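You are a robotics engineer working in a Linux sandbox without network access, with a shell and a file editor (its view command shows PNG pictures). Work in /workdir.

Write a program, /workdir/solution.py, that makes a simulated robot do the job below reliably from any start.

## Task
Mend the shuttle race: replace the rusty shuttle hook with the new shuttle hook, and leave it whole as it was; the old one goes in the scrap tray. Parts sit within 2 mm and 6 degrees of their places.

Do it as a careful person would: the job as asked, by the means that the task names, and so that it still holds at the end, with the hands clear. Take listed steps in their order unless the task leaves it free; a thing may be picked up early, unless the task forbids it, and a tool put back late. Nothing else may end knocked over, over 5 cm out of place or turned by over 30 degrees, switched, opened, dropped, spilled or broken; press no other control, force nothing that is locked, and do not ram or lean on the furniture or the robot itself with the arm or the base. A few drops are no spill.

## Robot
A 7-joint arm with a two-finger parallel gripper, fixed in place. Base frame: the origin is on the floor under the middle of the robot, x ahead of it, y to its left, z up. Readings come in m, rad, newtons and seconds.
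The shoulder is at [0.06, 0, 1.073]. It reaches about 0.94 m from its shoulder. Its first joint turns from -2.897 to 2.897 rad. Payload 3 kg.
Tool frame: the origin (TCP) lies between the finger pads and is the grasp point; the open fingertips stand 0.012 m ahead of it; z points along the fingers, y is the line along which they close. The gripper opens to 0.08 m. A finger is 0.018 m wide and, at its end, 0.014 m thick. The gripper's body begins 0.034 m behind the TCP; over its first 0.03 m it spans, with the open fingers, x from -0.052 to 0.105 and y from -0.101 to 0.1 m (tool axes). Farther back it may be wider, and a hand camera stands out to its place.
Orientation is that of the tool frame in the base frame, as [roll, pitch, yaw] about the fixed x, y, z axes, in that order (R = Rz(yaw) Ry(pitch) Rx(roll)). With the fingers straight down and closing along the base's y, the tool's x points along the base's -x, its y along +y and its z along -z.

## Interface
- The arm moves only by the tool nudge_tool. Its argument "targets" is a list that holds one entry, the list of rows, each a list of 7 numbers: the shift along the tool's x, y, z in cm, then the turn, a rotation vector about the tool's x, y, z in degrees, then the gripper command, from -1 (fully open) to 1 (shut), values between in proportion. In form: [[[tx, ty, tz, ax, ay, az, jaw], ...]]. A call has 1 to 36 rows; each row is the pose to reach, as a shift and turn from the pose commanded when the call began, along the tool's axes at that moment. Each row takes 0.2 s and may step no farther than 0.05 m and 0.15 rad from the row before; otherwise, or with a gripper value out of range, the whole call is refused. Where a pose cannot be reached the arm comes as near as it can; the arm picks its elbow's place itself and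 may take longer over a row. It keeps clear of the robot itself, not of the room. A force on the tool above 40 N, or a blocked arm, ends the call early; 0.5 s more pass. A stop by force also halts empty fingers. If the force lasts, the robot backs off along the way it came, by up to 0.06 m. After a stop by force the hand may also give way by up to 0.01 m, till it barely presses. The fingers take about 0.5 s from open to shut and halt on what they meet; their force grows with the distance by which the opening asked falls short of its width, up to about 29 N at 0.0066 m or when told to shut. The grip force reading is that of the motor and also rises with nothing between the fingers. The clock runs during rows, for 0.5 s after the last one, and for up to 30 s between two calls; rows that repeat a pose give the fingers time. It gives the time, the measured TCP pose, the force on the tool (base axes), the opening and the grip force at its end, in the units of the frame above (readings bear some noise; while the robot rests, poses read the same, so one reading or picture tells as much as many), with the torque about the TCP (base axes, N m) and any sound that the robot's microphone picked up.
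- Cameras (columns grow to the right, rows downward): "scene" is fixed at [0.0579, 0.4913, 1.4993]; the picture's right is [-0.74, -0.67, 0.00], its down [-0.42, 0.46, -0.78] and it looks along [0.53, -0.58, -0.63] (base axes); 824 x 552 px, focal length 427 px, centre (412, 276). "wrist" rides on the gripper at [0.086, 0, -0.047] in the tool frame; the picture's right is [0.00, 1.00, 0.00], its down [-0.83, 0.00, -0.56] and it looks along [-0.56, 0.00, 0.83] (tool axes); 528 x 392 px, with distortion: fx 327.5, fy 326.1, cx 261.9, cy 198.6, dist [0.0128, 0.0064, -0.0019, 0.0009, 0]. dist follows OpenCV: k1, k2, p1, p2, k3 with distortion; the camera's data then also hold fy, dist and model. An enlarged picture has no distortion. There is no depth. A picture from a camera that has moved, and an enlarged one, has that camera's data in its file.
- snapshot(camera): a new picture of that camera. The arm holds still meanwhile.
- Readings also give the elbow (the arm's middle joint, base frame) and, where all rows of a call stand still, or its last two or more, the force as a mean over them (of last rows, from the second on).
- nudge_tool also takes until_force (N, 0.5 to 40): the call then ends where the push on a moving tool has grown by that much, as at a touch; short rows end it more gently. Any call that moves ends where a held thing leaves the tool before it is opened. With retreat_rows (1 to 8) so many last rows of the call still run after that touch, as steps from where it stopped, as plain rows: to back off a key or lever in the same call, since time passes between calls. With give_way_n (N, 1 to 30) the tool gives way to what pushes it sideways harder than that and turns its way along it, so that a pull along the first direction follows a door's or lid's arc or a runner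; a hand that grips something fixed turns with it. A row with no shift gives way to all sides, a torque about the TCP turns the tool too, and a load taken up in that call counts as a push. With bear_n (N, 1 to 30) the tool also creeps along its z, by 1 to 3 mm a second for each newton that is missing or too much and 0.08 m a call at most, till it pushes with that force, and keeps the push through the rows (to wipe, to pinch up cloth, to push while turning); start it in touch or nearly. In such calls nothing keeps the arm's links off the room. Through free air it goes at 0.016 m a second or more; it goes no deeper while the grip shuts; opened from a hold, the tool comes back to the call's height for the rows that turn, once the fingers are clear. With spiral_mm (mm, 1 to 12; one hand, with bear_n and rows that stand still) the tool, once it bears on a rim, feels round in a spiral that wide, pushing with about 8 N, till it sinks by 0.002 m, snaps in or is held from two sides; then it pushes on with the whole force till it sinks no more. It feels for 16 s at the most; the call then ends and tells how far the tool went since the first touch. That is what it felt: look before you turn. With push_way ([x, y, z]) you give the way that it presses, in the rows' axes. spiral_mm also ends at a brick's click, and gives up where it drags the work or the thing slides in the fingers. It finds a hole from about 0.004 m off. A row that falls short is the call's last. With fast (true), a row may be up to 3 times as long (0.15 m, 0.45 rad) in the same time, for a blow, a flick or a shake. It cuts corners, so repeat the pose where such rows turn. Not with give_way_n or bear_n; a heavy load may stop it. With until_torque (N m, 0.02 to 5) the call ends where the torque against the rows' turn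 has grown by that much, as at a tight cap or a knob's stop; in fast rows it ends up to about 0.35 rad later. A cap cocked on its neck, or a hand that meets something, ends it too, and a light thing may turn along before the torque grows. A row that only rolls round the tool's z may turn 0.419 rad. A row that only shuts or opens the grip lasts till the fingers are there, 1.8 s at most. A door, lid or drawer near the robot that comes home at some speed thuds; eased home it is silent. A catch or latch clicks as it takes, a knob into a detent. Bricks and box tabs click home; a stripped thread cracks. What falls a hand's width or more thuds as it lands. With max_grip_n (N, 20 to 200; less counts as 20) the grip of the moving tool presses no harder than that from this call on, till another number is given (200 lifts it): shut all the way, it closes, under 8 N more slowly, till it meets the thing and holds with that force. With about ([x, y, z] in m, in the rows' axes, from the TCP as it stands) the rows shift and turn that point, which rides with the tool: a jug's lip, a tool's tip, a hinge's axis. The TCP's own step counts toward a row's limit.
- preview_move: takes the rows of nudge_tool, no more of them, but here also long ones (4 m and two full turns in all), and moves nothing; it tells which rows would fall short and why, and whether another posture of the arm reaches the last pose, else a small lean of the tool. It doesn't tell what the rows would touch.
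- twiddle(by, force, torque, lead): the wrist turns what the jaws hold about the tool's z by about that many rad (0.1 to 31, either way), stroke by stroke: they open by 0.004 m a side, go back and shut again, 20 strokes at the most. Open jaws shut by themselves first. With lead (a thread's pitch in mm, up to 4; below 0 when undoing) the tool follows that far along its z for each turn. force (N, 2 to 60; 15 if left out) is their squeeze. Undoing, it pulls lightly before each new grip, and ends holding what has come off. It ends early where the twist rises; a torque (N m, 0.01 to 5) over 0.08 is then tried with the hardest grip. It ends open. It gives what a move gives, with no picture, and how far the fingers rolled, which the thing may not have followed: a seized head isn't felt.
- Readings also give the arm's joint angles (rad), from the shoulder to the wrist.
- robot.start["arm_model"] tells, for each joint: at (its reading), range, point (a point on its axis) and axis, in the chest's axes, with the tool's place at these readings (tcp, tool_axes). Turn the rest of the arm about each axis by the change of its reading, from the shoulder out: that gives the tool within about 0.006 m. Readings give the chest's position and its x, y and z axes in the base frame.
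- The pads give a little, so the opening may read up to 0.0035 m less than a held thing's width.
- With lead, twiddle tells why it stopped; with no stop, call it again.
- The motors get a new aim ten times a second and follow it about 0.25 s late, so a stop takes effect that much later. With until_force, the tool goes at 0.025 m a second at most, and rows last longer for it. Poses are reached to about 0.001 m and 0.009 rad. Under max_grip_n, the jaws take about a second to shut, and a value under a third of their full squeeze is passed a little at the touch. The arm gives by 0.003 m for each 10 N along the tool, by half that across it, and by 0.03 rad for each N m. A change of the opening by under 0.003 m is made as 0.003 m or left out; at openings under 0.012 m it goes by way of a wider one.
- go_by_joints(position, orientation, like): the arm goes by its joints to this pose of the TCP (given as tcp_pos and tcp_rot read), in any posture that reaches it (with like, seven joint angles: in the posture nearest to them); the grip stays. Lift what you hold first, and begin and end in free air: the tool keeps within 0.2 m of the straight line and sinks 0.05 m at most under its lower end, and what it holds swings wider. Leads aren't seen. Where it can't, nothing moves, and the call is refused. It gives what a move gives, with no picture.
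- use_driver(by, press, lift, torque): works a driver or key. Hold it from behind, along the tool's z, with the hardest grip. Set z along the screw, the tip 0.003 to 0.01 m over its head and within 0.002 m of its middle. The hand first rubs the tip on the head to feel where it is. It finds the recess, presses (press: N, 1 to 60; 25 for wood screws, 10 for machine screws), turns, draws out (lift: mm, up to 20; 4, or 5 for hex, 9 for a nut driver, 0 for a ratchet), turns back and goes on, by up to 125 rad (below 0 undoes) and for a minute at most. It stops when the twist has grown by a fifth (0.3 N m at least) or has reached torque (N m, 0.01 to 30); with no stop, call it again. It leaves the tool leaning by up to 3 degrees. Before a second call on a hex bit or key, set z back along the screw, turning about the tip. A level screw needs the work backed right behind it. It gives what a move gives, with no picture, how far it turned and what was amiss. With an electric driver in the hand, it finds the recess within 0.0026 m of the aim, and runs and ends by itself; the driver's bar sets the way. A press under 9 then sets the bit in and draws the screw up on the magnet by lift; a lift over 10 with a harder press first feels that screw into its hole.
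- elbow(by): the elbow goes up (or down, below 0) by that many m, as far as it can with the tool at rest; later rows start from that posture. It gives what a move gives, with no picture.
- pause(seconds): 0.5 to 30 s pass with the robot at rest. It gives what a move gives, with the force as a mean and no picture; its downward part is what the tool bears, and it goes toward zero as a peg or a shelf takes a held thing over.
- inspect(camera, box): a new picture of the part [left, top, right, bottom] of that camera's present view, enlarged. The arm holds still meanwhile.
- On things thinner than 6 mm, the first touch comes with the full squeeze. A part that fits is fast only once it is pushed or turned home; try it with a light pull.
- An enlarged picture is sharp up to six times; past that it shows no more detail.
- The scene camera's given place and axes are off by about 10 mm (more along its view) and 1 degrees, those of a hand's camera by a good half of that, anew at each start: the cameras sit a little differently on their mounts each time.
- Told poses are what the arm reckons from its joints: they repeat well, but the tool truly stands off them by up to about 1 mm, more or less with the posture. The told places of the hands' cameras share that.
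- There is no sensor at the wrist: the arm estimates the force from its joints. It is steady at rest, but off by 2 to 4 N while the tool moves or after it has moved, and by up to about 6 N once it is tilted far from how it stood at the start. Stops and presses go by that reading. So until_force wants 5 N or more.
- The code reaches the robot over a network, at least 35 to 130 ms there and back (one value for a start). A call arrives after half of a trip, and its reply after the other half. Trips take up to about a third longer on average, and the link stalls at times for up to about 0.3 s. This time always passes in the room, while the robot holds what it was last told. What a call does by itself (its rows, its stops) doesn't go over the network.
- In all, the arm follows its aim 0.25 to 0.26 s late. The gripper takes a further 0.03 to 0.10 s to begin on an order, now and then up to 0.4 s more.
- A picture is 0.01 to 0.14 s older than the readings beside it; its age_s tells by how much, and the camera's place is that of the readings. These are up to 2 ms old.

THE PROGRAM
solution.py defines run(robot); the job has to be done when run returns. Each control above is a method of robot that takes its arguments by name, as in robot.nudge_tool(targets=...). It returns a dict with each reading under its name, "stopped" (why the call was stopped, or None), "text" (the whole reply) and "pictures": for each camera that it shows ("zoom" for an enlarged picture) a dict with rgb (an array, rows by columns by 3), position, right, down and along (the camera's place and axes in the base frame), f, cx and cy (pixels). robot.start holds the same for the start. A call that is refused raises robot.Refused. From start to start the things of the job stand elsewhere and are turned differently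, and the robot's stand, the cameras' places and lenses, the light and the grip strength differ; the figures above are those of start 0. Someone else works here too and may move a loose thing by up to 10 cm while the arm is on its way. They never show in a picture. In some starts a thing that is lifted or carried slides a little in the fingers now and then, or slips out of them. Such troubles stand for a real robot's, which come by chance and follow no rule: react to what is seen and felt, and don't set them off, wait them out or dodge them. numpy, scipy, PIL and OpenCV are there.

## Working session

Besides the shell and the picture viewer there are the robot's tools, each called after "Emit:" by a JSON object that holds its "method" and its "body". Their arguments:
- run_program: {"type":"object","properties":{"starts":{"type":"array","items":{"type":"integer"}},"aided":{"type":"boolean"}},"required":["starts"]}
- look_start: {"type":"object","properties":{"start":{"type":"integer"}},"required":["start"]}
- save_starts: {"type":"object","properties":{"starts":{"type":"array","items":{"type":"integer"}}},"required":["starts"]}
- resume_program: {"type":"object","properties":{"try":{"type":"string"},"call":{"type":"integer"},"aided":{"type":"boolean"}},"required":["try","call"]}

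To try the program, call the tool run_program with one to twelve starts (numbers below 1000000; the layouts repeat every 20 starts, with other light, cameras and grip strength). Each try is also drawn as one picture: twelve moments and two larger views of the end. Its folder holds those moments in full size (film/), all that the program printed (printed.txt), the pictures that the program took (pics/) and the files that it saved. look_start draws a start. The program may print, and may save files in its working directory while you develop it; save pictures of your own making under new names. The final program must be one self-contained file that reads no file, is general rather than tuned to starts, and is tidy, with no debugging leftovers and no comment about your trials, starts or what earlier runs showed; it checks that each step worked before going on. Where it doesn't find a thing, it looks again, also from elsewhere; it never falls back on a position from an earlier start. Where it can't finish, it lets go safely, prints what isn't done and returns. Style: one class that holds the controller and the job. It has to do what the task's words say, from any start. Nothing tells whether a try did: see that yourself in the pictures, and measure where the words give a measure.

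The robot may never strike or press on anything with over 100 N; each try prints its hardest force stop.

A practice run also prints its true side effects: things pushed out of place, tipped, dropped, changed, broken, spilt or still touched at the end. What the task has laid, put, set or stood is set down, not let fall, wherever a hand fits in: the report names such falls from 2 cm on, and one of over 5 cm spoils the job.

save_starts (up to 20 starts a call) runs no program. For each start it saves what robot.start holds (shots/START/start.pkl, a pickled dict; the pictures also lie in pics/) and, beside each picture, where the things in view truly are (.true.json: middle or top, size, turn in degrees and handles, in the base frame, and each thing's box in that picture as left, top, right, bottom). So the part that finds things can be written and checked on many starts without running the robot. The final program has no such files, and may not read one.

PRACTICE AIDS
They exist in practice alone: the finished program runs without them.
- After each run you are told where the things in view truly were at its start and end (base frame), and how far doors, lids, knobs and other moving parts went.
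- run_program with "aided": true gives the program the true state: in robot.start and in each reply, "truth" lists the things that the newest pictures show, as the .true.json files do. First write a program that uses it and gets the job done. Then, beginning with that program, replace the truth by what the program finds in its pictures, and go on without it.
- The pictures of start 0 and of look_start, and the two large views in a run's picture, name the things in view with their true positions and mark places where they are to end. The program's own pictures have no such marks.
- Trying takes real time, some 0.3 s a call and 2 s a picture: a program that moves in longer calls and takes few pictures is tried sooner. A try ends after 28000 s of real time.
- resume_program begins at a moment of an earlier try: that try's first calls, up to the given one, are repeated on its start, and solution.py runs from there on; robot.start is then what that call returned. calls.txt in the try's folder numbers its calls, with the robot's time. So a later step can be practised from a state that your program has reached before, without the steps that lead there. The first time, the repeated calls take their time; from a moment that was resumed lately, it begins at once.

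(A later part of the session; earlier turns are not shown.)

Emit:
{"method": "run_program", "body": {"starts": [0,1,2,3,4,5,6,7,8,9], "aided": true}}

```text
start 0: the program crashed; ended at 22 s after 21 calls; force stops 0; side effects: none; picture: runs/017_start0/film.png
truly, at the start (base frame, m): race block middle [0.713, 0.443, 0.804], turned 73.0 degrees; new shuttle hook middle [0.785, 0.524, 0.784], turned 152.0 degrees; race ring middle [0.713, 0.443, 0.816], turned 73.0 degrees; bobbin case middle [0.701, 0.446, 0.823], turned 73.0 degrees; race scrap top [0.636, 0.325, 0.781], turned -72.0 degrees
truly, at the end (base frame, m): race block middle [0.713, 0.443, 0.804], turned 73.0 degrees; new shuttle hook middle [0.785, 0.524, 0.784], turned 152.0 degrees; race ring middle [0.713, 0.443, 0.816], turned 73.0 degrees; bobbin case middle [0.701, 0.446, 0.823], turned 73.0 degrees; rusty shuttle hook middle [0.709, 0.444, 0.82], turned 73.0 degrees; race scrap top [0.636, 0.325, 0.781], turned -72.0 degrees; scrap tray middle [0.636, 0.325, 0.787], turned -72.0 degrees; thread spool middle [0.57, 0.578, 0.809], turned -27.0 degrees; thread spool middle [0.536, 0.544, 0.809], turned 179.0 degrees; thread spool middle [0.502, 0.511, 0.809], turned -133.0 degrees; spool rack middle [0.502, 0.544, 0.798], turned -135.0 degrees; thread spool middle [0.536, 0.612, 0.809], turned 90.0 degrees; thread spool middle [0.502, 0.578, 0.809], turned -172.0 degrees; tailor's chalk middle [0.644, 0.671, 0.778], turned -115.0 degrees; thread spool middle [0.468, 0.544, 0.809], turned 144.0 degrees; thread spool middle [0.434, 0.511, 0.809], turned -54.0 degrees
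[549.28]
mat [0.68600006 0.456     ] (353.55340576171875, 217.78890991210938) 45.0
move [0.3861 0.1399 1.1088] err mm [ 0.   0.  -0.1] deg [0. 0. 0.] F [-0.2, 0.1, 0.1] w 0.0799 q [ 0.38 -0.64  0.02  2.57  0.01  1.2   0.39] 
move [0.6169 0.381  1.09  ] err mm [ 0.1  0.  -0.5] deg [-0.18  0.08  0.23] F [0.4, -0.4, 0.2] w 0.0799 q [ 0.5   0.39  0.12  1.49 -0.05  1.27 -0.  ] 
move [0.5934 0.4133 1.09  ] err mm [-0.4  0.6  0.2] deg [ 0.03 -0.05 -0.11] F [-1.2, -1.1, 1.0] w 0.0799 q [ 0.55  0.39  0.14  1.49 -0.06  1.27  0.06] 
move [0.6375 0.4207 1.09  ] err mm [ 0.3 -0.9  0.5] deg [ 0.09  0.07 -0.  ] F [-0.6, -0.6, 0.4] w 0.0799 q [ 0.54  0.55  0.13  1.25 -0.07  1.35  0.03] 
move [0.6619 0.4379 1.0452] err mm [ 0.6  0.1 -0.5] deg [-0.15 -0.12 -0.09] F [-0.1, 0.4, 1.5] w 0.0799 q [ 0.45  0.7   0.28  1.13 -0.19  1.34 -1.02] 
move [0.686 0.456 1.   ] err mm [-0.3  0.2 -0.7] deg [0.07 0.1  0.38] F [0.4, -0.2, 1.4] w 0.0799 q [ 0.41  0.9   0.43  0.93 -0.34  1.36 -2.1 ] 
move [0.686 0.456 0.92 ] err mm [-0.2  0.4  0.7] deg [ 0.    0.12 -0.3 ] F [-0.4, -1.0, 1.8] w 0.0799 q [ 0.39  0.96  0.41  1.04 -0.35  1.21 -2.07] 
grip 0.012 -> 0.0119 0.0 [0.3, -1.0, 1.6] None [0.6858 0.4562 0.9206]
grip 0.08 -> 0.0799 0.1 [0.2, -0.8, 1.7] None [0.6858 0.4562 0.9207]
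move [0.713 0.443 0.905] err mm [0.  0.3 0.6] deg [ 0.14  0.14 -0.3 ] F [-0.6, 0.0, 0.2] w 0.0799 q [ 0.4   1.06  0.39  0.89 -0.36  1.25 -2.12] 
move [0.713 0.443 0.87 ] err mm [ 0.6 -0.7 -0.5] deg [-0.03 -0.41  0.21] F [-0.3, -0.1, 0.8] w 0.0799 q [ 0.4   1.09  0.38  0.92 -0.37  1.18 -2.12] 
Traceback (most recent call last):
  File "solution.py", line 91, in run
    if off[2]>0.1: p=p-0.05*u
                     ~^~~~~~~
ValueError: operands could not be broadcast together with shapes (3,) (2,)

start 1: the program crashed; ended at 19 s after 20 calls; force stops 0; side effects: none; picture: runs/017_start1/film.png
truly, at the start (base frame, m): race block middle [0.093, 0.782, 0.804], turned 59.0 degrees; new shuttle hook middle [0.093, 0.669, 0.784], turned 36.0 degrees; race ring middle [0.093, 0.782, 0.816], turned 59.0 degrees; bobbin case middle [0.082, 0.788, 0.823], turned 59.0 degrees; rusty shuttle hook middle [0.089, 0.784, 0.82], turned 59.0 degrees; race scrap top [0.06, 0.583, 0.781], turned 90.0 degrees; scrap tray middle [0.06, 0.583, 0.787], turned 90.0 degrees; thread spool middle [-0.056, 0.616, 0.809], turned -88.0 degrees
truly, at the end (base frame, m): race block middle [0.093, 0.782, 0.804], turned 59.0 degrees; new shuttle hook middle [0.093, 0.669, 0.784], turned 36.0 degrees; race ring middle [0.093, 0.782, 0.816], turned 59.0 degrees; bobbin case middle [0.082, 0.788, 0.823], turned 59.0 degrees; rusty shuttle hook middle [0.089, 0.784, 0.82], turned 59.0 degrees; race scrap top [0.06, 0.583, 0.781], turned 90.0 degrees; thread spool middle [-0.056, 0.712, 0.809], turned 18.0 degrees; tailor's chalk middle [-0.069, 0.83, 0.778], turned -70.0 degrees; scrap tray middle [0.06, 0.583, 0.787], turned 90.0 degrees; thread spool middle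 [-0.056, 0.616, 0.809], turned -88.0 degrees; spool rack middle [-0.08, 0.64, 0.798], turned -90.0 degrees; thread spool middle [-0.104, 0.616, 0.809], turned -171.0 degrees; thread spool middle [-0.104, 0.568, 0.809], turned -9.0 degrees; button dish middle [-0.2, 0.81, 0.79], turned -90.0 degrees; button middle [-0.194, 0.637, 0.777], turned -87.0 degrees; leaflet middle [0.125, 1.134, 0.908], turned 92.0 degrees
[556.48   3.2 ]
mat [0.09  0.706] (348.0, 220.0) 90.0
move [0.2394 0.4605 1.0951] err mm [-0.1  0.1  0. ] deg [0. 0. 0.] F [0.0, 0.1, 0.0] w 0.0801 q [ 1.2  -0.18  0.    2.21  0.    1.11  1.2 ] 
move [0.1057 0.6052 1.09  ] err mm [-0.  -0.2  0.7] deg [-0.07 -0.2   0.13] F [0.4, 0.7, -1.7] w 0.0801 q [ 1.32  0.17  0.18  1.8  -0.04  1.17 -0.01] 
move [0.0658 0.6069 1.09  ] err mm [ 0.  -0.  -0.9] deg [-0.06  0.   -0.29] F [2.9, 0.9, -1.0] w 0.0801 q [ 1.36  0.17  0.22  1.81 -0.04  1.17  0.06] 
move [0.0875 0.6461 1.09  ] err mm [ 0.4 -0.4  0.3] deg [ 0.01  0.11 -0.  ] F [0.8, 0.1, -1.7] w 0.0801 q [ 1.35  0.3   0.21  1.63 -0.07  1.22  0.04] 
move [0.09  0.706 1.   ] err mm [-0.6  0.5  0. ] deg [-0.03 -0.12  0.12] F [3.2, 0.3, 0.3] w 0.0801 q [ 1.3   0.58  0.3   1.45 -0.18  1.14 -0.98] 
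move [0.09  0.706 0.92 ] err mm [-0.7  1.   0.5] deg [0.07 0.29 0.  ] F [1.6, 1.7, -0.8] w 0.0801 q [ 1.3   0.66  0.29  1.52 -0.21  0.98 -0.96] 
grip 0.012 -> 0.0121 0.1 [1.6, 0.9, -1.3] None [0.0895 0.7065 0.9201]
grip 0.08 -> 0.0796 0.0 [1.6, 1.0, -1.4] None [0.0895 0.7065 0.9201]
move [0.093 0.782 0.905] err mm [0.2 0.  0.7] deg [-0.14 -0.05  0.12] F [0.6, -0.7, -1.9] w 0.0796 q [ 1.38  1.    0.26  0.97 -0.24  1.2  -0.98] 
move [0.093 0.782 0.87 ] err mm [ 0.9  0.3 -0.2] deg [ 0.05 -0.1   0.  ] F [1.6, 1.2, -1.7] w 0.0796 q [ 1.38  1.04  0.26  0.98 -0.25  1.14 -0.98] 
Traceback (most recent call last):
  File "solution.py", line 91, in run
    if off[2]>0.1: p=p-0.05*u
                     ~^~~~~~~
ValueError: operands could not be broadcast together with shapes (3,) (2,)

start 2: the program crashed; ended at 20 s after 20 calls; force stops 0; side effects: none; picture: runs/017_start2/film.png
truly, at the start (base frame, m): race block middle [0.023, 0.701, 0.804], turned 99.0 degrees; new shuttle hook middle [0.018, 0.822, 0.784], turned -125.0 degrees; race ring middle [0.023, 0.701, 0.816], turned 99.0 degrees; bobbin case middle [0.011, 0.699, 0.823], turned 99.0 degrees; rusty shuttle hook middle [0.019, 0.7, 0.82], turned 99.0 degrees; race scrap top [0.069, 0.567, 0.781], turned 148.0 degrees
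truly, at the end (base frame, m): race block middle [0.023, 0.701, 0.804], turned 99.0 degrees; new shuttle hook middle [0.018, 0.822, 0.784], turned -125.0 degrees; race ring middle [0.023, 0.701, 0.816], turned 99.0 degrees; bobbin case middle [0.011, 0.699, 0.823], turned 99.0 degrees; rusty shuttle hook middle [0.019, 0.7, 0.82], turned 99.0 degrees; thread spool middle [-0.106, 0.712, 0.809], turned 18.0 degrees; thread spool middle [-0.106, 0.664, 0.809], turned -136.0 degrees; thread spool middle [-0.106, 0.616, 0.809], turned -88.0 degrees; scrap tray middle [0.069, 0.567, 0.787], turned 148.0 degrees; spool rack middle [-0.13, 0.64, 0.798], turned -90.0 degrees; thread spool middle [-0.154, 0.712, 0.809], turned 135.0 degrees; thread spool middle [-0.154, 0.664, 0.809], turned -127.0 degrees; thread spool middle [-0.154, 0.616, 0.809], turned -171.0 degrees; tailor's chalk middle [-0.119, 0.83, 0.778], turned -70.0 degrees; thread spool middle [-0.154, 0.568, 0.809], turned -9.0 degrees; button middle [-0.244, 0.637, 0.777], turned -87.0 degrees
[564.96]
mat [0.082 0.72 ] (344.0, 212.0) 90.0
move [0.3789 0.3566 1.128 ] err mm [-0.1  0.  -0.1] deg [-0.   -0.    0.06] F [0.0, 0.0, 0.0] w 0.08 q [ 0.81 -0.25  0.03  2.19  0.    1.19  0.84] 
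move [0.0989 0.6194 1.09  ] err mm [ 0.4  0.4 -0.3] deg [ 0.11 -0.21  0.13] F [1.0, 1.6, 0.1] w 0.08 q [ 1.16  0.22  0.38  1.75 -0.09  1.19  0.03] 
move [0.059  0.6207 1.09  ] err mm [-0.2 -0.1  0.3] deg [ 0.11 -0.   -0.17] F [2.1, 1.9, 0.6] w 0.08 q [ 1.2   0.22  0.41  1.75 -0.1   1.18  0.1 ] 
move [0.0802 0.66   1.09  ] err mm [-0.5 -0.1  0.1] deg [-0.22  0.18  0.06] F [1.0, 1.3, -0.4] w 0.08 q [ 1.21  0.36  0.4   1.56 -0.14  1.25  0.09] 
move [0.082 0.72  1.   ] err mm [ 0.1  0.2 -0.1] deg [-0.14  0.27  0.28] F [0.3, 1.1, 0.6] w 0.08 q [ 1.13  0.69  0.58  1.36 -0.37  1.21 -1.57] 
move [0.082 0.72  0.92 ] err mm [0.5 0.2 0.5] deg [ 0.45 -0.05 -0.41] F [0.3, 0.6, 1.2] w 0.08 q [ 1.13  0.76  0.54  1.44 -0.42  1.04 -1.53] 
grip 0.012 -> 0.0121 0.1 [0.3, 0.3, 1.2] None [0.0821 0.7197 0.92  ]
grip 0.08 -> 0.08 0.1 [0.3, 0.3, 1.2] None [0.0821 0.7197 0.92  ]
move [0.023 0.701 0.905] err mm [0.8 0.5 0.3] deg [0.05 0.24 0.11] F [0.4, 0.8, 0.1] w 0.08 q [ 1.18  0.74  0.56  1.55 -0.44  0.99 -1.44] 
move [0.023 0.701 0.87 ] err mm [-1.5  0.2 -0.3] deg [0.05 0.24 0.11] F [0.9, 1.6, -1.1] w 0.08 q [ 1.19  0.79  0.54  1.55 -0.46  0.93 -1.42] 
Traceback (most recent call last):
  File "solution.py", line 91, in run
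    if off[2]>0.1: p=p-0.05*u
                     ~^~~~~~~
ValueError: operands could not be broadcast together with shapes (3,) (2,)

start 3: the program crashed; ended at 18 s after 20 calls; force stops 0; side effects: none; picture: runs/017_start3/film.png
truly, at the start (base frame, m): race block middle [0.186, 0.732, 0.804], turned 56.0 degrees; new shuttle hook middle [0.233, 0.495, 0.784], turned -91.0 degrees; race ring middle [0.186, 0.732, 0.816], turned 56.0 degrees; bobbin case middle [0.175, 0.739, 0.823], turned 56.0 degrees; rusty shuttle hook middle [0.182, 0.734, 0.82], turned 56.0 degrees; race scrap top [0.177, 0.569, 0.781], turned 0.0 degrees; thread spool middle [-0.054, 0.518, 0.809], turned -9.0 degrees; lid middle [-0.17, 0.515, 0.844], turned -90.0 degrees; thread spool middle [-0.006, 0.566, 0.809], turned -88.0 degrees; thread spool middle [-0.054, 0.566, 0.809], turned -171.0 degrees; thread spool middle [-0.006, 0.614, 0.809], turned -136.0 degrees; thread spool middle [-0.054, 0.614, 0.809], turned -127.0 degrees; small jar middle [-0.17, 0.515, 0.811], turned -90.0 degrees; spool rack middle [-0.03, 0.59, 0.798], turned -90.0 degrees; thread spool middle [-0.006, 0.662, 0.809], turned 18.0 degrees; thread spool middle [-0.054, 0.662, 0.809], turned 135.0 degrees
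truly, at the end (base frame, m): race block middle [0.186, 0.732, 0.804], turned 56.0 degrees; new shuttle hook middle [0.233, 0.495, 0.784], turned -91.0 degrees; race ring middle [0.186, 0.732, 0.816], turned 56.0 degrees; bobbin case middle [0.175, 0.739, 0.823], turned 56.0 degrees; rusty shuttle hook middle [0.182, 0.734, 0.82], turned 56.0 degrees; thread spool middle [-0.006, 0.662, 0.809], turned 18.0 degrees; tailor's chalk middle [-0.019, 0.78, 0.778], turned -70.0 degrees; thread spool middle [-0.054, 0.662, 0.809], turned 135.0 degrees; spool rack middle [-0.03, 0.59, 0.798], turned -90.0 degrees; button middle [-0.138, 0.657, 0.777], turned -34.0 degrees; button dish middle [-0.15, 0.76, 0.79], turned -90.0 degrees; leaflet middle [0.161, 1.084, 0.908], turned 94.0 degrees; button middle [-0.142, 0.621, 0.777], turned -76.0 degrees; button middle [-0.144, 0.587, 0.777], turned -87.0 degrees; button middle [-0.178, 0.658, 0.777], turned -48.0 degrees; button middle [-0.182, 0.625, 0.777], turned -67.0 degrees
[586.4]
mat [0.162 0.646] (348.0, 220.0) 90.0
move [-0.0265  0.4677  1.09  ] err mm [-0.1  0.2  0.3] deg [-0.   -0.    0.11] F [-1.3, 0.4, 1.3] w 0.08 q [ 0.72 -0.41  0.94  2.26  0.36  1.15  1.47] 
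move [0.1662 0.5441 1.09  ] err mm [ 0.1  0.4 -0.1] deg [-0.16  0.06  0.19] F [0.1, -0.5, 1.0] w 0.08 q [ 0.67  0.01  0.71  2.01 -0.01  1.13 -0.03] 
move [0.1266 0.5503 1.09  ] err mm [-0.1 -0.6 -0.1] deg [-0.04 -0.24 -0.34] F [-0.7, 0.1, 2.3] w 0.08 q [ 0.7   0.01  0.75  2.01 -0.01  1.13  0.04] 
move [0.1526 0.5867 1.09  ] err mm [0.3 0.1 0.4] deg [0.02 0.11 0.11] F [0.3, 1.1, 0.4] w 0.08 q [ 0.72  0.17  0.74  1.85 -0.13  1.17  0.09] 
move [0.162 0.646 1.   ] err mm [-0.4  0.  -0.4] deg [-0.04  0.1  -0.09] F [-1.7, 0.7, 1.2] w 0.08 q [ 0.74  0.52  0.8   1.72 -0.41  1.09 -0.88] 
move [0.162 0.646 0.92 ] err mm [-0.1  0.8  0.6] deg [-0.04  0.1  -0.21] F [0.1, 2.1, 1.0] w 0.08 q [ 0.78  0.62  0.73  1.77 -0.5   0.95 -0.83] 
grip 0.012 -> 0.0122 0.1 [-1.4, 1.5, 0.8] None [0.1624 0.6467 0.9204]
grip 0.08 -> 0.08 0.1 [1.3, 0.9, 1.6] None [0.1623 0.6464 0.9204]
move [0.186 0.732 0.905] err mm [-0.3  0.4  0.1] deg [-0.3  -0.07 -0.21] F [-0.7, 1.3, 0.1] w 0.08 q [ 0.97  0.91  0.64  1.28 -0.55  1.13 -0.89] 
move [0.186 0.732 0.87 ] err mm [-0.1 -0.1  0.6] deg [ 0.33 -0.08  0.31] F [-0.3, -0.1, 0.2] w 0.08 q [ 0.97  0.95  0.62  1.31 -0.57  1.06 -0.88] 
Traceback (most recent call last):
  File "solution.py", line 91, in run
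    if off[2]>0.1: p=p-0.05*u
                     ~^~~~~~~
ValueError: operands could not be broadcast together with shapes (3,) (2,)

start 4: the program crashed; ended at 20 s after 21 calls; force stops 0; side effects: none; picture: runs/017_start4/film.png
truly, at the start (base frame, m): race block middle [0.165, 0.789, 0.804], turned 111.0 degrees; new shuttle hook middle [0.219, 0.667, 0.784], turned -26.0 degrees; race ring middle [0.165, 0.789, 0.816], turned 111.0 degrees; bobbin case middle [0.153, 0.785, 0.823], turned 111.0 degrees; rusty shuttle hook middle [0.161, 0.787, 0.82], turned 111.0 degrees; race scrap top [0.11, 0.633, 0.781], turned 90.0 degrees; scrap tray middle [0.11, 0.633, 0.787], turned 90.0 degrees; thread spool middle [-0.006, 0.666, 0.809], turned -88.0 degrees; thread spool middle [-0.054, 0.618, 0.809], turned -9.0 degrees; thread spool middle [-0.006, 0.714, 0.809], turned -136.0 degrees
truly, at the end (base frame, m): race block middle [0.165, 0.789, 0.804], turned 111.0 degrees; new shuttle hook middle [0.219, 0.667, 0.784], turned -26.0 degrees; race ring middle [0.165, 0.789, 0.816], turned 111.0 degrees; bobbin case middle [0.153, 0.785, 0.823], turned 111.0 degrees; rusty shuttle hook middle [0.161, 0.787, 0.82], turned 111.0 degrees; race scrap top [0.11, 0.633, 0.781], turned 90.0 degrees; thread spool middle [-0.006, 0.762, 0.809], turned 18.0 degrees; scrap tray middle [0.11, 0.633, 0.787], turned 90.0 degrees; thread spool middle [-0.006, 0.666, 0.809], turned -88.0 degrees; tailor's chalk middle [-0.019, 0.88, 0.778], turned -70.0 degrees; spool rack middle [-0.03, 0.69, 0.798], turned -90.0 degrees; thread spool middle [-0.054, 0.666, 0.809], turned -171.0 degrees; thread spool middle [-0.054, 0.618, 0.809], turned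 -9.0 degrees; lid middle [-0.17, 0.615, 0.844], turned -90.0 degrees; small jar middle [-0.17, 0.615, 0.811], turned -90.0 degrees; leaflet middle [0.166, 1.201, 0.908], turned 89.0 degrees
[528.48]
mat [0.172 0.762] (348.0, 216.0) 90.0
move [0.2514 0.4811 1.09  ] err mm [0.2 0.  0.3] deg [0. 0. 0.] F [-0.2, 0.3, 0.0] w 0.08 q [ 1.18 -0.1   0.01  2.14  0.    1.1   1.19] 
move [0.1772 0.6602 1.09  ] err mm [-0.8 -0.3  0.1] deg [-0.3  -0.05  0.16] F [1.2, -2.1, 0.8] w 0.08 q [ 1.23  0.38  0.2   1.51 -0.08  1.26  0.01] 
move [0.1377 0.666  1.09  ] err mm [ 0.6  0.  -0.2] deg [ 0.04 -0.12 -0.17] F [0.4, -1.8, 0.9] w 0.08 q [ 1.27  0.38  0.22  1.51 -0.09  1.26  0.08] 
move [0.1633 0.7026 1.09  ] err mm [-0.4  0.2  0.3] deg [-0.03  0.18  0.11] F [-0.4, -0.9, 0.9] w 0.08 q [ 1.28  0.54  0.21  1.27 -0.11  1.35  0.06] 
move [0.1674 0.7324 1.0452] err mm [ 0.7  0.6 -0.2] deg [ 0.32 -0.11  0.13] F [-0.3, -1.5, 0.9] w 0.08 q [ 1.22  0.69  0.32  1.16 -0.21  1.32 -0.95] 
move [0.172 0.762 1.   ] err mm [-0.6 -0.2  0.1] deg [ 0.06 -0.1   0.03] F [-1.8, -0.9, 1.5] w 0.08 q [ 1.18  0.88  0.46  0.98 -0.36  1.34 -1.95] 
move [0.172 0.762 0.92 ] err mm [-0.2  0.1  0.2] deg [ 0.02 -0.12 -0.2 ] F [-0.5, -1.2, 0.7] w 0.08 q [ 1.16  0.94  0.44  1.09 -0.38  1.19 -1.92] 
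grip 0.012 -> 0.0121 0.0 [-0.1, -0.8, -0.7] None [0.1716 0.7616 0.9201]
grip 0.08 -> 0.08 0.2 [0.0, -0.7, -0.7] None [0.1716 0.7612 0.9201]
move [0.165 0.789 0.905] err mm [0.9 0.6 1. ] deg [ 0.01 -0.12 -0.2 ] F [1.8, -1.7, 0.4] w 0.08 q [ 1.25  1.12  0.42  0.79 -0.39  1.3  -1.95] 
move [0.165 0.789 0.87 ] err mm [-0.5 -0.1 -1.1] deg [ 0.17 -0.18  0.31] F [0.1, -2.2, 0.2] w 0.08 q [ 1.25  1.15  0.41  0.82 -0.4   1.23 -1.95] 
Traceback (most recent call last):
  File "solution.py", line 91, in run
    if off[2]>0.1: p=p-0.05*u
                     ~^~~~~~~
ValueError: operands could not be broadcast together with shapes (3,) (2,)

start 5: the program crashed; ended at 20 s after 20 calls; force stops 0; side effects: none; picture: runs/017_start5/film.png
truly, at the start (base frame, m): race block middle [0.105, 0.801, 0.804], turned 96.0 degrees; new shuttle hook middle [0.064, 0.67, 0.784], turned 61.0 degrees; race ring middle [0.105, 0.801, 0.816], turned 96.0 degrees; bobbin case middle [0.092, 0.8, 0.823], turned 96.0 degrees; rusty shuttle hook middle [0.1, 0.801, 0.82], turned 96.0 degrees; race scrap top [0.101, 0.567, 0.781], turned -170.0 degrees; scrap tray middle [0.101, 0.567, 0.787], turned -170.0 degrees
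truly, at the end (base frame, m): race block middle [0.105, 0.801, 0.804], turned 96.0 degrees; new shuttle hook middle [0.064, 0.67, 0.784], turned 61.0 degrees; race ring middle [0.105, 0.801, 0.816], turned 96.0 degrees; bobbin case middle [0.092, 0.8, 0.823], turned 96.0 degrees; rusty shuttle hook middle [0.1, 0.801, 0.82], turned 96.0 degrees; thread spool middle [-0.056, 0.712, 0.809], turned 18.0 degrees; tailor's chalk middle [-0.069, 0.83, 0.778], turned -70.0 degrees; thread spool middle [-0.056, 0.664, 0.809], turned -136.0 degrees; spool rack middle [-0.08, 0.64, 0.798], turned -90.0 degrees; leaflet middle [0.135, 1.134, 0.908], turned 89.0 degrees
[495.84]
mat [0.114 0.712] (344.0, 212.0) 90.0
move [0.3702 0.3137 1.09  ] err mm [ 0.  -0.6 -0.1] deg [-0.   -0.11 -0.  ] F [-0.7, 0.0, -0.4] w 0.0802 q [ 0.77 -0.34  0.02  2.38  0.    1.1   0.78] 
move [0.1264 0.6108 1.09  ] err mm [-0.2  0.3  0.7] deg [-0.29 -0.07  0.03] F [-0.4, 0.1, 1.1] w 0.0802 q [ 1.13  0.2   0.36  1.77 -0.08  1.19  0.02] 
move [0.0865 0.6138 1.09  ] err mm [ 0.4  0.2 -0.7] deg [ 0.06 -0.   -0.17] F [0.9, -0.1, -0.6] w 0.0802 q [ 1.17  0.21  0.39  1.77 -0.09  1.18  0.09] 
move [0.1095 0.6522 1.09  ] err mm [-0.3  0.1  1. ] deg [-0.04  0.19 -0.  ] F [-0.1, -0.5, 0.1] w 0.0802 q [ 1.23  0.33  0.31  1.59 -0.11  1.24  0.07] 
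move [0.114 0.712 1.   ] err mm [0.7 0.7 0.6] deg [ 0.24 -0.32  0.3 ] F [0.3, -0.7, 0.3] w 0.0802 q [ 1.09  0.65  0.54  1.41 -0.35  1.18 -1.57] 
move [0.114 0.712 0.92 ] err mm [-1.4 -0.2 -0.3] deg [ 0.18  0.25 -0.21] F [-0.4, -0.7, 0.1] w 0.0802 q [ 1.1   0.74  0.52  1.48 -0.39  1.03 -1.54] 
grip 0.012 -> 0.0118 0.0 [-0.1, -0.7, 0.0] None [0.1129 0.7116 0.9196]
grip 0.08 -> 0.0798 0.0 [-0.1, -0.8, -0.1] None [0.1129 0.7116 0.9196]
move [0.105 0.801 0.905] err mm [-0.2 -1.  -0.5] deg [ 0.07  0.24 -0.21] F [-0.6, -0.3, -0.3] w 0.0798 q [ 1.34  1.17  0.45  0.69 -0.42  1.34 -1.62] 
move [0.105 0.801 0.87 ] err mm [-0.5  0.6 -0.5] deg [-0.06 -0.29  0.42] F [-0.5, -0.3, 0.2] w 0.0798 q [ 1.35  1.23  0.44  0.67 -0.43  1.3  -1.62] 
Traceback (most recent call last):
  File "solution.py", line 91, in run
    if off[2]>0.1: p=p-0.05*u
                     ~^~~~~~~
ValueError: operands could not be broadcast together with shapes (3,) (2,)

start 6: the program crashed; ended at 20 s after 20 calls; force stops 0; side effects: none; picture: runs/017_start6/film.png
truly, at the start (base frame, m): race block middle [0.006, 0.767, 0.804], turned 100.0 degrees; new shuttle hook middle [0.09, 0.544, 0.784], turned 151.0 degrees; race ring middle [0.006, 0.767, 0.816], turned 100.0 degrees; bobbin case middle [-0.006, 0.765, 0.823], turned 100.0 degrees; rusty shuttle hook middle [0.002, 0.766, 0.82], turned 100.0 degrees; race scrap top [-0.006, 0.612, 0.781], turned 123.0 degrees; scrap tray middle [-0.006, 0.612, 0.787], turned 123.0 degrees; thread spool middle [-0.156, 0.616, 0.809], turned -88.0 degrees; thread spool middle [-0.204, 0.568, 0.809], turned -9.0 degrees; thread spool middle [-0.204, 0.616, 0.809], turned -171.0 degrees; thread spool middle [-0.156, 0.664, 0.809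], turned -136.0 degrees; spool rack middle [-0.18, 0.64, 0.798], turned -90.0 degrees; thread spool middle [-0.204, 0.664, 0.809], turned -127.0 degrees; thread spool middle [-0.156, 0.712, 0.809], turned 18.0 degrees; lid middle [-0.32, 0.565, 0.844], turned -90.0 degrees
truly, at the end (base frame, m): race block middle [0.006, 0.767, 0.804], turned 100.0 degrees; new shuttle hook middle [0.09, 0.544, 0.784], turned 151.0 degrees; race ring middle [0.006, 0.767, 0.816], turned 100.0 degrees; bobbin case middle [-0.006, 0.765, 0.823], turned 100.0 degrees; rusty shuttle hook middle [0.002, 0.766, 0.82], turned 100.0 degrees; race scrap top [-0.006, 0.612, 0.781], turned 123.0 degrees; scrap tray middle [-0.006, 0.612, 0.787], turned 123.0 degrees; thread spool middle [-0.156, 0.712, 0.809], turned 18.0 degrees; thread spool middle [-0.156, 0.664, 0.809], turned -136.0 degrees; tailor's chalk middle [-0.169, 0.83, 0.778], turned -70.0 degrees; thread spool middle [-0.156, 0.616, 0.809], turned -88.0 degrees; spool rack middle [-0.18, 0.64, 0.798], turned -90.0 degrees; thread spool middle [-0.204, 0.616, 0.809], turned -171.0 degrees; thread spool middle [-0.204, 0.568, 0.809], turned -9.0 degrees; small jar middle [-0.32, 0.565, 0.811], turned -90.0 degrees
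[528.16]
mat [0.016 0.744] (352.0, 216.0) 90.0
move [0.0473 0.3974 1.09  ] err mm [-0.1 -0.8  0.1] deg [0. 0. 0.] F [-0.1, 0.3, 1.1] w 0.08 q [ 1.17 -0.52  0.39  2.5   0.21  1.14  1.43] 
move [0.0419 0.6454 1.09  ] err mm [-0.8  0.5 -0.5] deg [-0.28 -0.11  0.44] F [-0.6, -1.0, 1.4] w 0.08 q [ 1.22  0.32  0.44  1.63 -0.14  1.23  0.05] 
move [0.0019 0.643  1.09  ] err mm [1.5 0.6 0.7] deg [ 0.19 -0.22 -0.34] F [-0.4, 0.0, 1.3] w 0.08 q [ 1.26  0.32  0.46  1.63 -0.15  1.23  0.12] 
move [0.0195 0.6841 1.09  ] err mm [-1.2 -0.9  0.4] deg [-0.07  0.23  0.11] F [-1.1, -1.5, 1.3] w 0.08 q [ 1.32  0.45  0.4   1.43 -0.18  1.3   0.1 ] 
move [0.016 0.744 1.   ] err mm [ 1.1  1.2 -0.6] deg [0.18 0.15 0.08] F [0.3, -1.5, 1.1] w 0.08 q [ 1.24  0.8   0.61  1.19 -0.44  1.27 -1.49] 
move [0.016 0.744 0.92 ] err mm [-0.1 -0.3 -0.3] deg [ 0.07  0.13 -0.2 ] F [0.2, -0.7, 0.8] w 0.08 q [ 1.24  0.87  0.58  1.28 -0.48  1.13 -1.46] 
grip 0.012 -> 0.012 0.1 [0.5, -0.9, 0.7] None [0.016  0.7436 0.9197]
grip 0.08 -> 0.08 0.0 [0.3, -0.7, 0.9] None [0.016  0.7436 0.9197]
move [0.006 0.767 0.905] err mm [-0.6  0.5 -0.1] deg [-0.05  0.11 -0.2 ] F [0.0, -0.6, 0.9] w 0.08 q [ 1.31  0.98  0.55  1.09 -0.49  1.18 -1.47] 
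move [0.006 0.767 0.87 ] err mm [1.3 0.  1.1] deg [ 0.09  0.02 -0.2 ] F [0.8, -0.3, 1.3] w 0.08 q [ 1.32  1.02  0.54  1.11 -0.5   1.13 -1.46] 
Traceback (most recent call last):
  File "solution.py", line 91, in run
    if off[2]>0.1: p=p-0.05*u
                     ~^~~~~~~
ValueError: operands could not be broadcast together with shapes (3,) (2,)

start 7: the program crashed; ended at 21 s after 20 calls; force stops 0; side effects: none; picture: runs/017_start7/film.png
truly, at the start (base frame, m): race block middle [0.192, 0.776, 0.804], turned 86.0 degrees; new shuttle hook middle [0.281, 0.677, 0.784], turned -54.0 degrees; race ring middle [0.192, 0.776, 0.816], turned 86.0 degrees; bobbin case middle [0.179, 0.777, 0.823], turned 86.0 degrees; race scrap top [0.177, 0.651, 0.781], turned 158.0 degrees; lid middle [-0.12, 0.615, 0.844], turned -90.0 degrees; small jar middle [-0.12, 0.615, 0.811], turned -90.0 degrees; thread spool middle [-0.004, 0.618, 0.809], turned -9.0 degrees; thread spool middle [-0.004, 0.666, 0.809], turned -171.0 degrees; thread spool middle [0.044, 0.666, 0.809], turned -88.0 degrees; button middle [-0.094, 0.687, 0.777], turned -87.0 degrees; button middle [-0.13, 0.688, 0.777], turned -40.0 degrees; thread spool middle [-0.004, 0.714, 0.809], turned -127.0 degrees; spool rack middle [0.02, 0.69, 0.798], turned -90.0 degrees; button middle [-0.092, 0.721, 0.777], turned -76.0 degrees; thread spool middle [0.044, 0.714, 0.809], turned -136.0 degrees
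truly, at the end (base frame, m): race block middle [0.192, 0.776, 0.804], turned 86.0 degrees; new shuttle hook middle [0.281, 0.677, 0.784], turned -54.0 degrees; race ring middle [0.192, 0.776, 0.816], turned 86.0 degrees; bobbin case middle [0.179, 0.777, 0.823], turned 86.0 degrees; rusty shuttle hook middle [0.187, 0.776, 0.82], turned 86.0 degrees; race scrap top [0.177, 0.651, 0.781], turned 158.0 degrees; scrap tray middle [0.177, 0.651, 0.787], turned 158.0 degrees; thread spool middle [0.044, 0.762, 0.809], turned 18.0 degrees; thread spool middle [0.044, 0.714, 0.809], turned -136.0 degrees; thread spool middle [0.044, 0.666, 0.809], turned -88.0 degrees; spool rack middle [0.02, 0.69, 0.798], turned -90.0 degrees; thread spool middle [-0.004, 0.714, 0.809], turned -127.0 degrees; tailor's chalk middle [0.031, 0.88, 0.778], turned -70.0 degrees; thread spool middle [-0.004, 0.666, 0.809], turned -171.0 degrees; thread spool middle [-0.004, 0.618, 0.809], turned -9.0 degrees; button middle [-0.094, 0.687, 0.777], turned -87.0 degrees
[517.6]
mat [0.23399998 0.75199988] (343.99993896484375, 211.99996948242188) 90.0
move [-0.1002  0.4284  1.09  ] err mm [-0.2 -0.2  0. ] deg [0. 0. 0.] F [0.2, -0.9, -1.6] w 0.08 q [ 1.52 -0.31  0.39  2.33  0.13  1.1   1.83] 
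move [0.2309 0.6501 1.09  ] err mm [-0.3 -0.3  0.1] deg [-0.24 -0.04  0.18] F [-2.3, -0.4, 1.5] w 0.08 q [ 1.24  0.38  0.09  1.5  -0.04  1.27 -0.01] 
move [0.192  0.6591 1.09  ] err mm [ 0.8  0.6 -0.5] deg [ 0.06 -0.25 -0.34] F [0.5, -1.4, 0.0] w 0.08 q [ 1.28  0.39  0.11  1.5  -0.05  1.26  0.06] 
move [0.2205 0.6935 1.09  ] err mm [ 0.2 -0.1  0.6] deg [-0.03  0.12  0.06] F [-0.5, -1.8, 0.5] w 0.08 q [ 1.27  0.54  0.1   1.26 -0.06  1.35  0.03] 
move [0.234 0.752 1.   ] err mm [-0.3  0.5 -1. ] deg [0.04 0.11 0.28] F [-0.6, 0.8, 0.9] w 0.08 q [ 1.15  0.88  0.36  0.96 -0.28  1.34 -1.63] 
move [0.234 0.752 0.92 ] err mm [-1.2  0.1  1.8] deg [ 0.1   0.05 -0.01] F [-1.6, 0.2, -0.6] w 0.08 q [ 1.16  0.92  0.31  1.08 -0.26  1.18 -1.62] 
grip 0.012 -> 0.012 0.1 [-1.4, 0.2, -0.8] None [0.233  0.7519 0.9213]
grip 0.08 -> 0.0799 0.1 [-1.5, 0.2, -0.7] None [0.233  0.7519 0.9213]
move [0.192 0.776 0.905] err mm [ 1.1  0.5 -0.1] deg [ 0.02 -0.   -0.01] F [1.2, 0.0, 0.0] w 0.0799 q [ 1.24  1.03  0.31  0.92 -0.28  1.23 -1.57] 
move [0.192 0.776 0.87 ] err mm [-1.1  0.2 -1.1] deg [ 0.03  0.06 -0.01] F [0.1, -1.1, 2.1] w 0.0799 q [ 1.24  1.07  0.3   0.94 -0.29  1.17 -1.57] 
Traceback (most recent call last):
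  File "solution.py", line 91, in run
    if off[2]>0.1: p=p-0.05*u
                     ~^~~~~~~
ValueError: operands could not be broadcast together with shapes (3,) (2,)

start 8: the program crashed; ended at 18 s after 20 calls; force stops 0; side effects: none; picture: runs/017_start8/film.png
truly, at the start (base frame, m): race block middle [0.595, 0.455, 0.804], turned 41.0 degrees; new shuttle hook middle [0.53, 0.348, 0.784], turned 120.0 degrees; race ring middle [0.595, 0.455, 0.816], turned 41.0 degrees; bobbin case middle [0.587, 0.464, 0.823], turned 41.0 degrees; rusty shuttle hook middle [0.592, 0.458, 0.82], turned 41.0 degrees; race scrap top [0.464, 0.265, 0.781], turned 39.0 degrees; scrap tray middle [0.464, 0.265, 0.787], turned 39.0 degrees; thread spool middle [0.361, 0.44, 0.809], turned -133.0 degrees; thread spool middle [0.293, 0.44, 0.809], turned -54.0 degrees; thread spool middle [0.394, 0.474, 0.809], turned 179.0 degrees; thread spool middle [0.327, 0.474, 0.809], turned 144.0 degrees
truly, at the end (base frame, m): race block middle [0.595, 0.455, 0.804], turned 41.0 degrees; new shuttle hook middle [0.53, 0.348, 0.784], turned 120.0 degrees; race ring middle [0.595, 0.455, 0.816], turned 41.0 degrees; bobbin case middle [0.587, 0.464, 0.823], turned 41.0 degrees; rusty shuttle hook middle [0.592, 0.458, 0.82], turned 41.0 degrees; race scrap top [0.464, 0.265, 0.781], turned 39.0 degrees; thread spool middle [0.428, 0.508, 0.809], turned -27.0 degrees; tailor's chalk middle [0.503, 0.601, 0.778], turned -115.0 degrees; thread spool middle [0.394, 0.474, 0.809], turned 179.0 degrees; thread spool middle [0.394, 0.542, 0.809], turned 90.0 degrees; thread spool middle [0.361, 0.44, 0.809], turned -133.0 degrees; scrap tray middle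 [0.464, 0.265, 0.787], turned 39.0 degrees; thread spool middle [0.361, 0.508, 0.809], turned -172.0 degrees; spool rack middle [0.361, 0.474, 0.798], turned -135.0 degrees; thread spool middle [0.327, 0.474, 0.809], turned 144.0 degrees; thread spool middle [0.293, 0.44, 0.809], turned -54.0 degrees
[514.72   6.24]
mat [0.52600006 0.39600003] (353.55340576171875, 217.7888641357422) 45.0
move [0.3882 0.1327 1.09  ] err mm [ 0.1 -0.1  0. ] deg [0. 0. 0.] F [-1.6, -0.5, -0.1] w 0.08 q [ 0.44 -0.63 -0.05  2.62 -0.04  1.15  0.41] 
move [0.4627 0.316  1.09  ] err mm [-0.2  0.4 -0.7] deg [-0.31 -0.04  0.07] F [-1.0, 1.3, 3.1] w 0.08 q [ 0.64 -0.12  0.02  2.16 -0.    1.1  -0.04] 
move [0.4368 0.3465 1.09  ] err mm [ 0.6 -0.7  0.8] deg [ 0.07 -0.17 -0.23] F [1.7, 0.8, 4.2] w 0.08 q [ 0.67 -0.12  0.07  2.16  0.    1.1   0.04] 
move [0.4803 0.3571 1.09  ] err mm [-0.1  0.8 -0.5] deg [ 0.01  0.16 -0.  ] F [-2.2, 1.4, 2.0] w 0.08 q [ 0.65  0.    0.06  2.02 -0.    1.12  0.  ] 
move [0.526 0.396 1.   ] err mm [-0.  -0.3  0.5] deg [-0.06  0.07  0.3 ] F [-1.9, 1.0, 2.2] w 0.08 q [ 0.56  0.26  0.15  1.92 -0.05  0.97 -1.56] 
move [0.526 0.396 0.92 ] err mm [-0.4  1.   0.2] deg [0.35 0.03 0.01] F [-1.8, -1.2, 2.6] w 0.08 q [ 0.61  0.37  0.1   1.98 -0.04  0.79 -1.55] 
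grip 0.012 -> 0.0117 0.0 [-2.0, -1.1, 2.1] None [0.5255 0.3965 0.9194]
grip 0.08 -> 0.08 0.0 [-2.1, -1.1, 2.0] None [0.5255 0.3965 0.9194]
move [0.595 0.455 0.905] err mm [0.6 0.1 0.2] deg [-0.05  0.23  0.01] F [-1.4, 0.2, 1.9] w 0.08 q [ 0.62  0.65  0.1   1.55 -0.07  0.94 -1.54] 
move [0.595 0.455 0.87 ] err mm [ 0.1  0.2 -0.2] deg [-0.08 -0.34  0.01] F [-1.2, 0.1, 1.7] w 0.08 q [ 0.63  0.7   0.09  1.57 -0.09  0.87 -1.53] 
Traceback (most recent call last):
  File "solution.py", line 91, in run
    if off[2]>0.1: p=p-0.05*u
                     ~^~~~~~~
ValueError: operands could not be broadcast together with shapes (3,) (2,)

start 9: the program crashed; ended at 21 s after 21 calls; force stops 0; side effects: none; picture: runs/017_start9/film.png
truly, at the start (base frame, m): race block middle [0.179, 0.781, 0.804], turned 111.0 degrees; new shuttle hook middle [0.213, 0.649, 0.784], turned 177.0 degrees; race ring middle [0.179, 0.781, 0.816], turned 111.0 degrees; bobbin case middle [0.168, 0.776, 0.823], turned 111.0 degrees; rusty shuttle hook middle [0.176, 0.779, 0.82], turned 111.0 degrees; race scrap top [0.11, 0.583, 0.781], turned 90.0 degrees; scrap tray middle [0.11, 0.583, 0.787], turned 90.0 degrees; thread spool middle [-0.006, 0.616, 0.809], turned -88.0 degrees; thread spool middle [-0.054, 0.568, 0.809], turned -9.0 degrees; thread spool middle [-0.006, 0.664, 0.809], turned -136.0 degrees; thread spool middle [-0.054, 0.616, 0.809], turned -171.0 degrees; spool rack middle [-0.03, 0.64, 0.798], turned -90.0 degrees; thread spool middle [-0.006, 0.712, 0.809], turned 18.0 degrees; thread spool middle [-0.054, 0.664, 0.809], turned -127.0 degrees; thread spool middle [-0.054, 0.712, 0.809], turned 135.0 degrees; lid middle [-0.17, 0.565,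 0.844], turned -90.0 degrees
truly, at the end (base frame, m): race block middle [0.179, 0.781, 0.804], turned 111.0 degrees; new shuttle hook middle [0.213, 0.649, 0.784], turned 177.0 degrees; race ring middle [0.179, 0.781, 0.816], turned 111.0 degrees; bobbin case middle [0.168, 0.776, 0.823], turned 111.0 degrees; rusty shuttle hook middle [0.176, 0.779, 0.82], turned 111.0 degrees; race scrap top [0.11, 0.583, 0.781], turned 90.0 degrees; thread spool middle [-0.006, 0.712, 0.809], turned 18.0 degrees; tailor's chalk middle [-0.019, 0.83, 0.778], turned -70.0 degrees; thread spool middle [-0.006, 0.664, 0.809], turned -136.0 degrees; scrap tray middle [0.11, 0.583, 0.787], turned 90.0 degrees; thread spool middle [-0.006, 0.616, 0.809], turned -88.0 degrees; spool rack middle [-0.03, 0.64, 0.798], turned -90.0 degrees; thread spool middle [-0.054, 0.616, 0.809], turned -171.0 degrees; thread spool middle [-0.054, 0.568, 0.809], turned -9.0 degrees; button middle [-0.144, 0.637, 0.777], turned -87.0 degrees; leaflet middle [0.165, 1.147, 0.908], turned 92.0 degrees
[531.84]
mat [0.17399997 0.71399988] (211.99996948242188, 347.99993896484375) 0.0
move [0.1705 0.5045 1.09  ] err mm [ 0.3 -0.5  0.1] deg [0. 0. 0.] F [-2.1, 1.8, -0.1] w 0.08 q [ 1.34 -0.11  0.02  2.14  0.    1.1   1.35] 
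move [0.178  0.6121 1.09  ] err mm [-0.1  0.1  0.5] deg [-0.35 -0.04  0.18] F [-1.2, 0.8, -0.3] w 0.08 q [ 1.3   0.22  0.09  1.73 -0.02  1.2  -0.02] 
move [0.1385 0.6184 1.09  ] err mm [-0.4  0.4  0.1] deg [ 0.15 -0.14 -0.17] F [-2.3, 0.8, 0.6] w 0.08 q [ 1.33  0.22  0.13  1.73 -0.03  1.19  0.06] 
move [0.1645 0.6548 1.09  ] err mm [ 0.4  0.1 -0.5] deg [-0.1   0.13 -0.  ] F [-2.0, 1.3, -0.4] w 0.08 q [ 1.36  0.35  0.06  1.55 -0.02  1.25  0.01] 
move [0.1694 0.6844 1.0448] err mm [-0.2  0.5  1. ] deg [ 0.31 -0.03  0.13] F [-1.8, 0.3, -0.8] w 0.08 q [ 1.24  0.48  0.22  1.48 -0.11  1.19 -0.99] 
move [0.174 0.714 1.   ] err mm [-0.3 -0.5 -0.2] deg [-0.09 -0.03 -0.09] F [-2.7, 0.6, 0.7] w 0.08 q [ 1.16  0.64  0.34  1.36 -0.22  1.18 -1.98] 
move [0.174 0.714 0.92 ] err mm [ 0.5  0.8 -0.1] deg [-0.09 -0.03 -0.32] F [-1.9, 0.5, 1.6] w 0.08 q [ 1.16  0.73  0.33  1.42 -0.26  1.03 -1.96] 
grip 0.012 -> 0.0124 0.1 [-1.4, 0.4, 1.1] None [0.1745 0.7145 0.9196]
grip 0.08 -> 0.08 0.0 [-1.5, 0.7, 0.9] None [0.1745 0.7145 0.9196]
move [0.179 0.781 0.905] err mm [ 0.1 -0.3  0.5] deg [ 0.07 -0.09  0.08] F [-0.6, -0.6, 0.5] w 0.08 q [ 1.26  1.04  0.3   0.89 -0.28  1.24 -1.99] 
move [0.179 0.781 0.87 ] err mm [-0.2 -0.1  0.1] deg [ 0.17 -0.18  0.09] F [-3.1, 1.6, 0.5] w 0.08 q [ 1.26  1.09  0.3   0.91 -0.29  1.18 -1.99] 
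Traceback (most recent call last):
  File "solution.py", line 91, in run
    if off[2]>0.1: p=p-0.05*u
                     ~^~~~~~~
ValueError: operands could not be broadcast together with shapes (3,) (2,)
```

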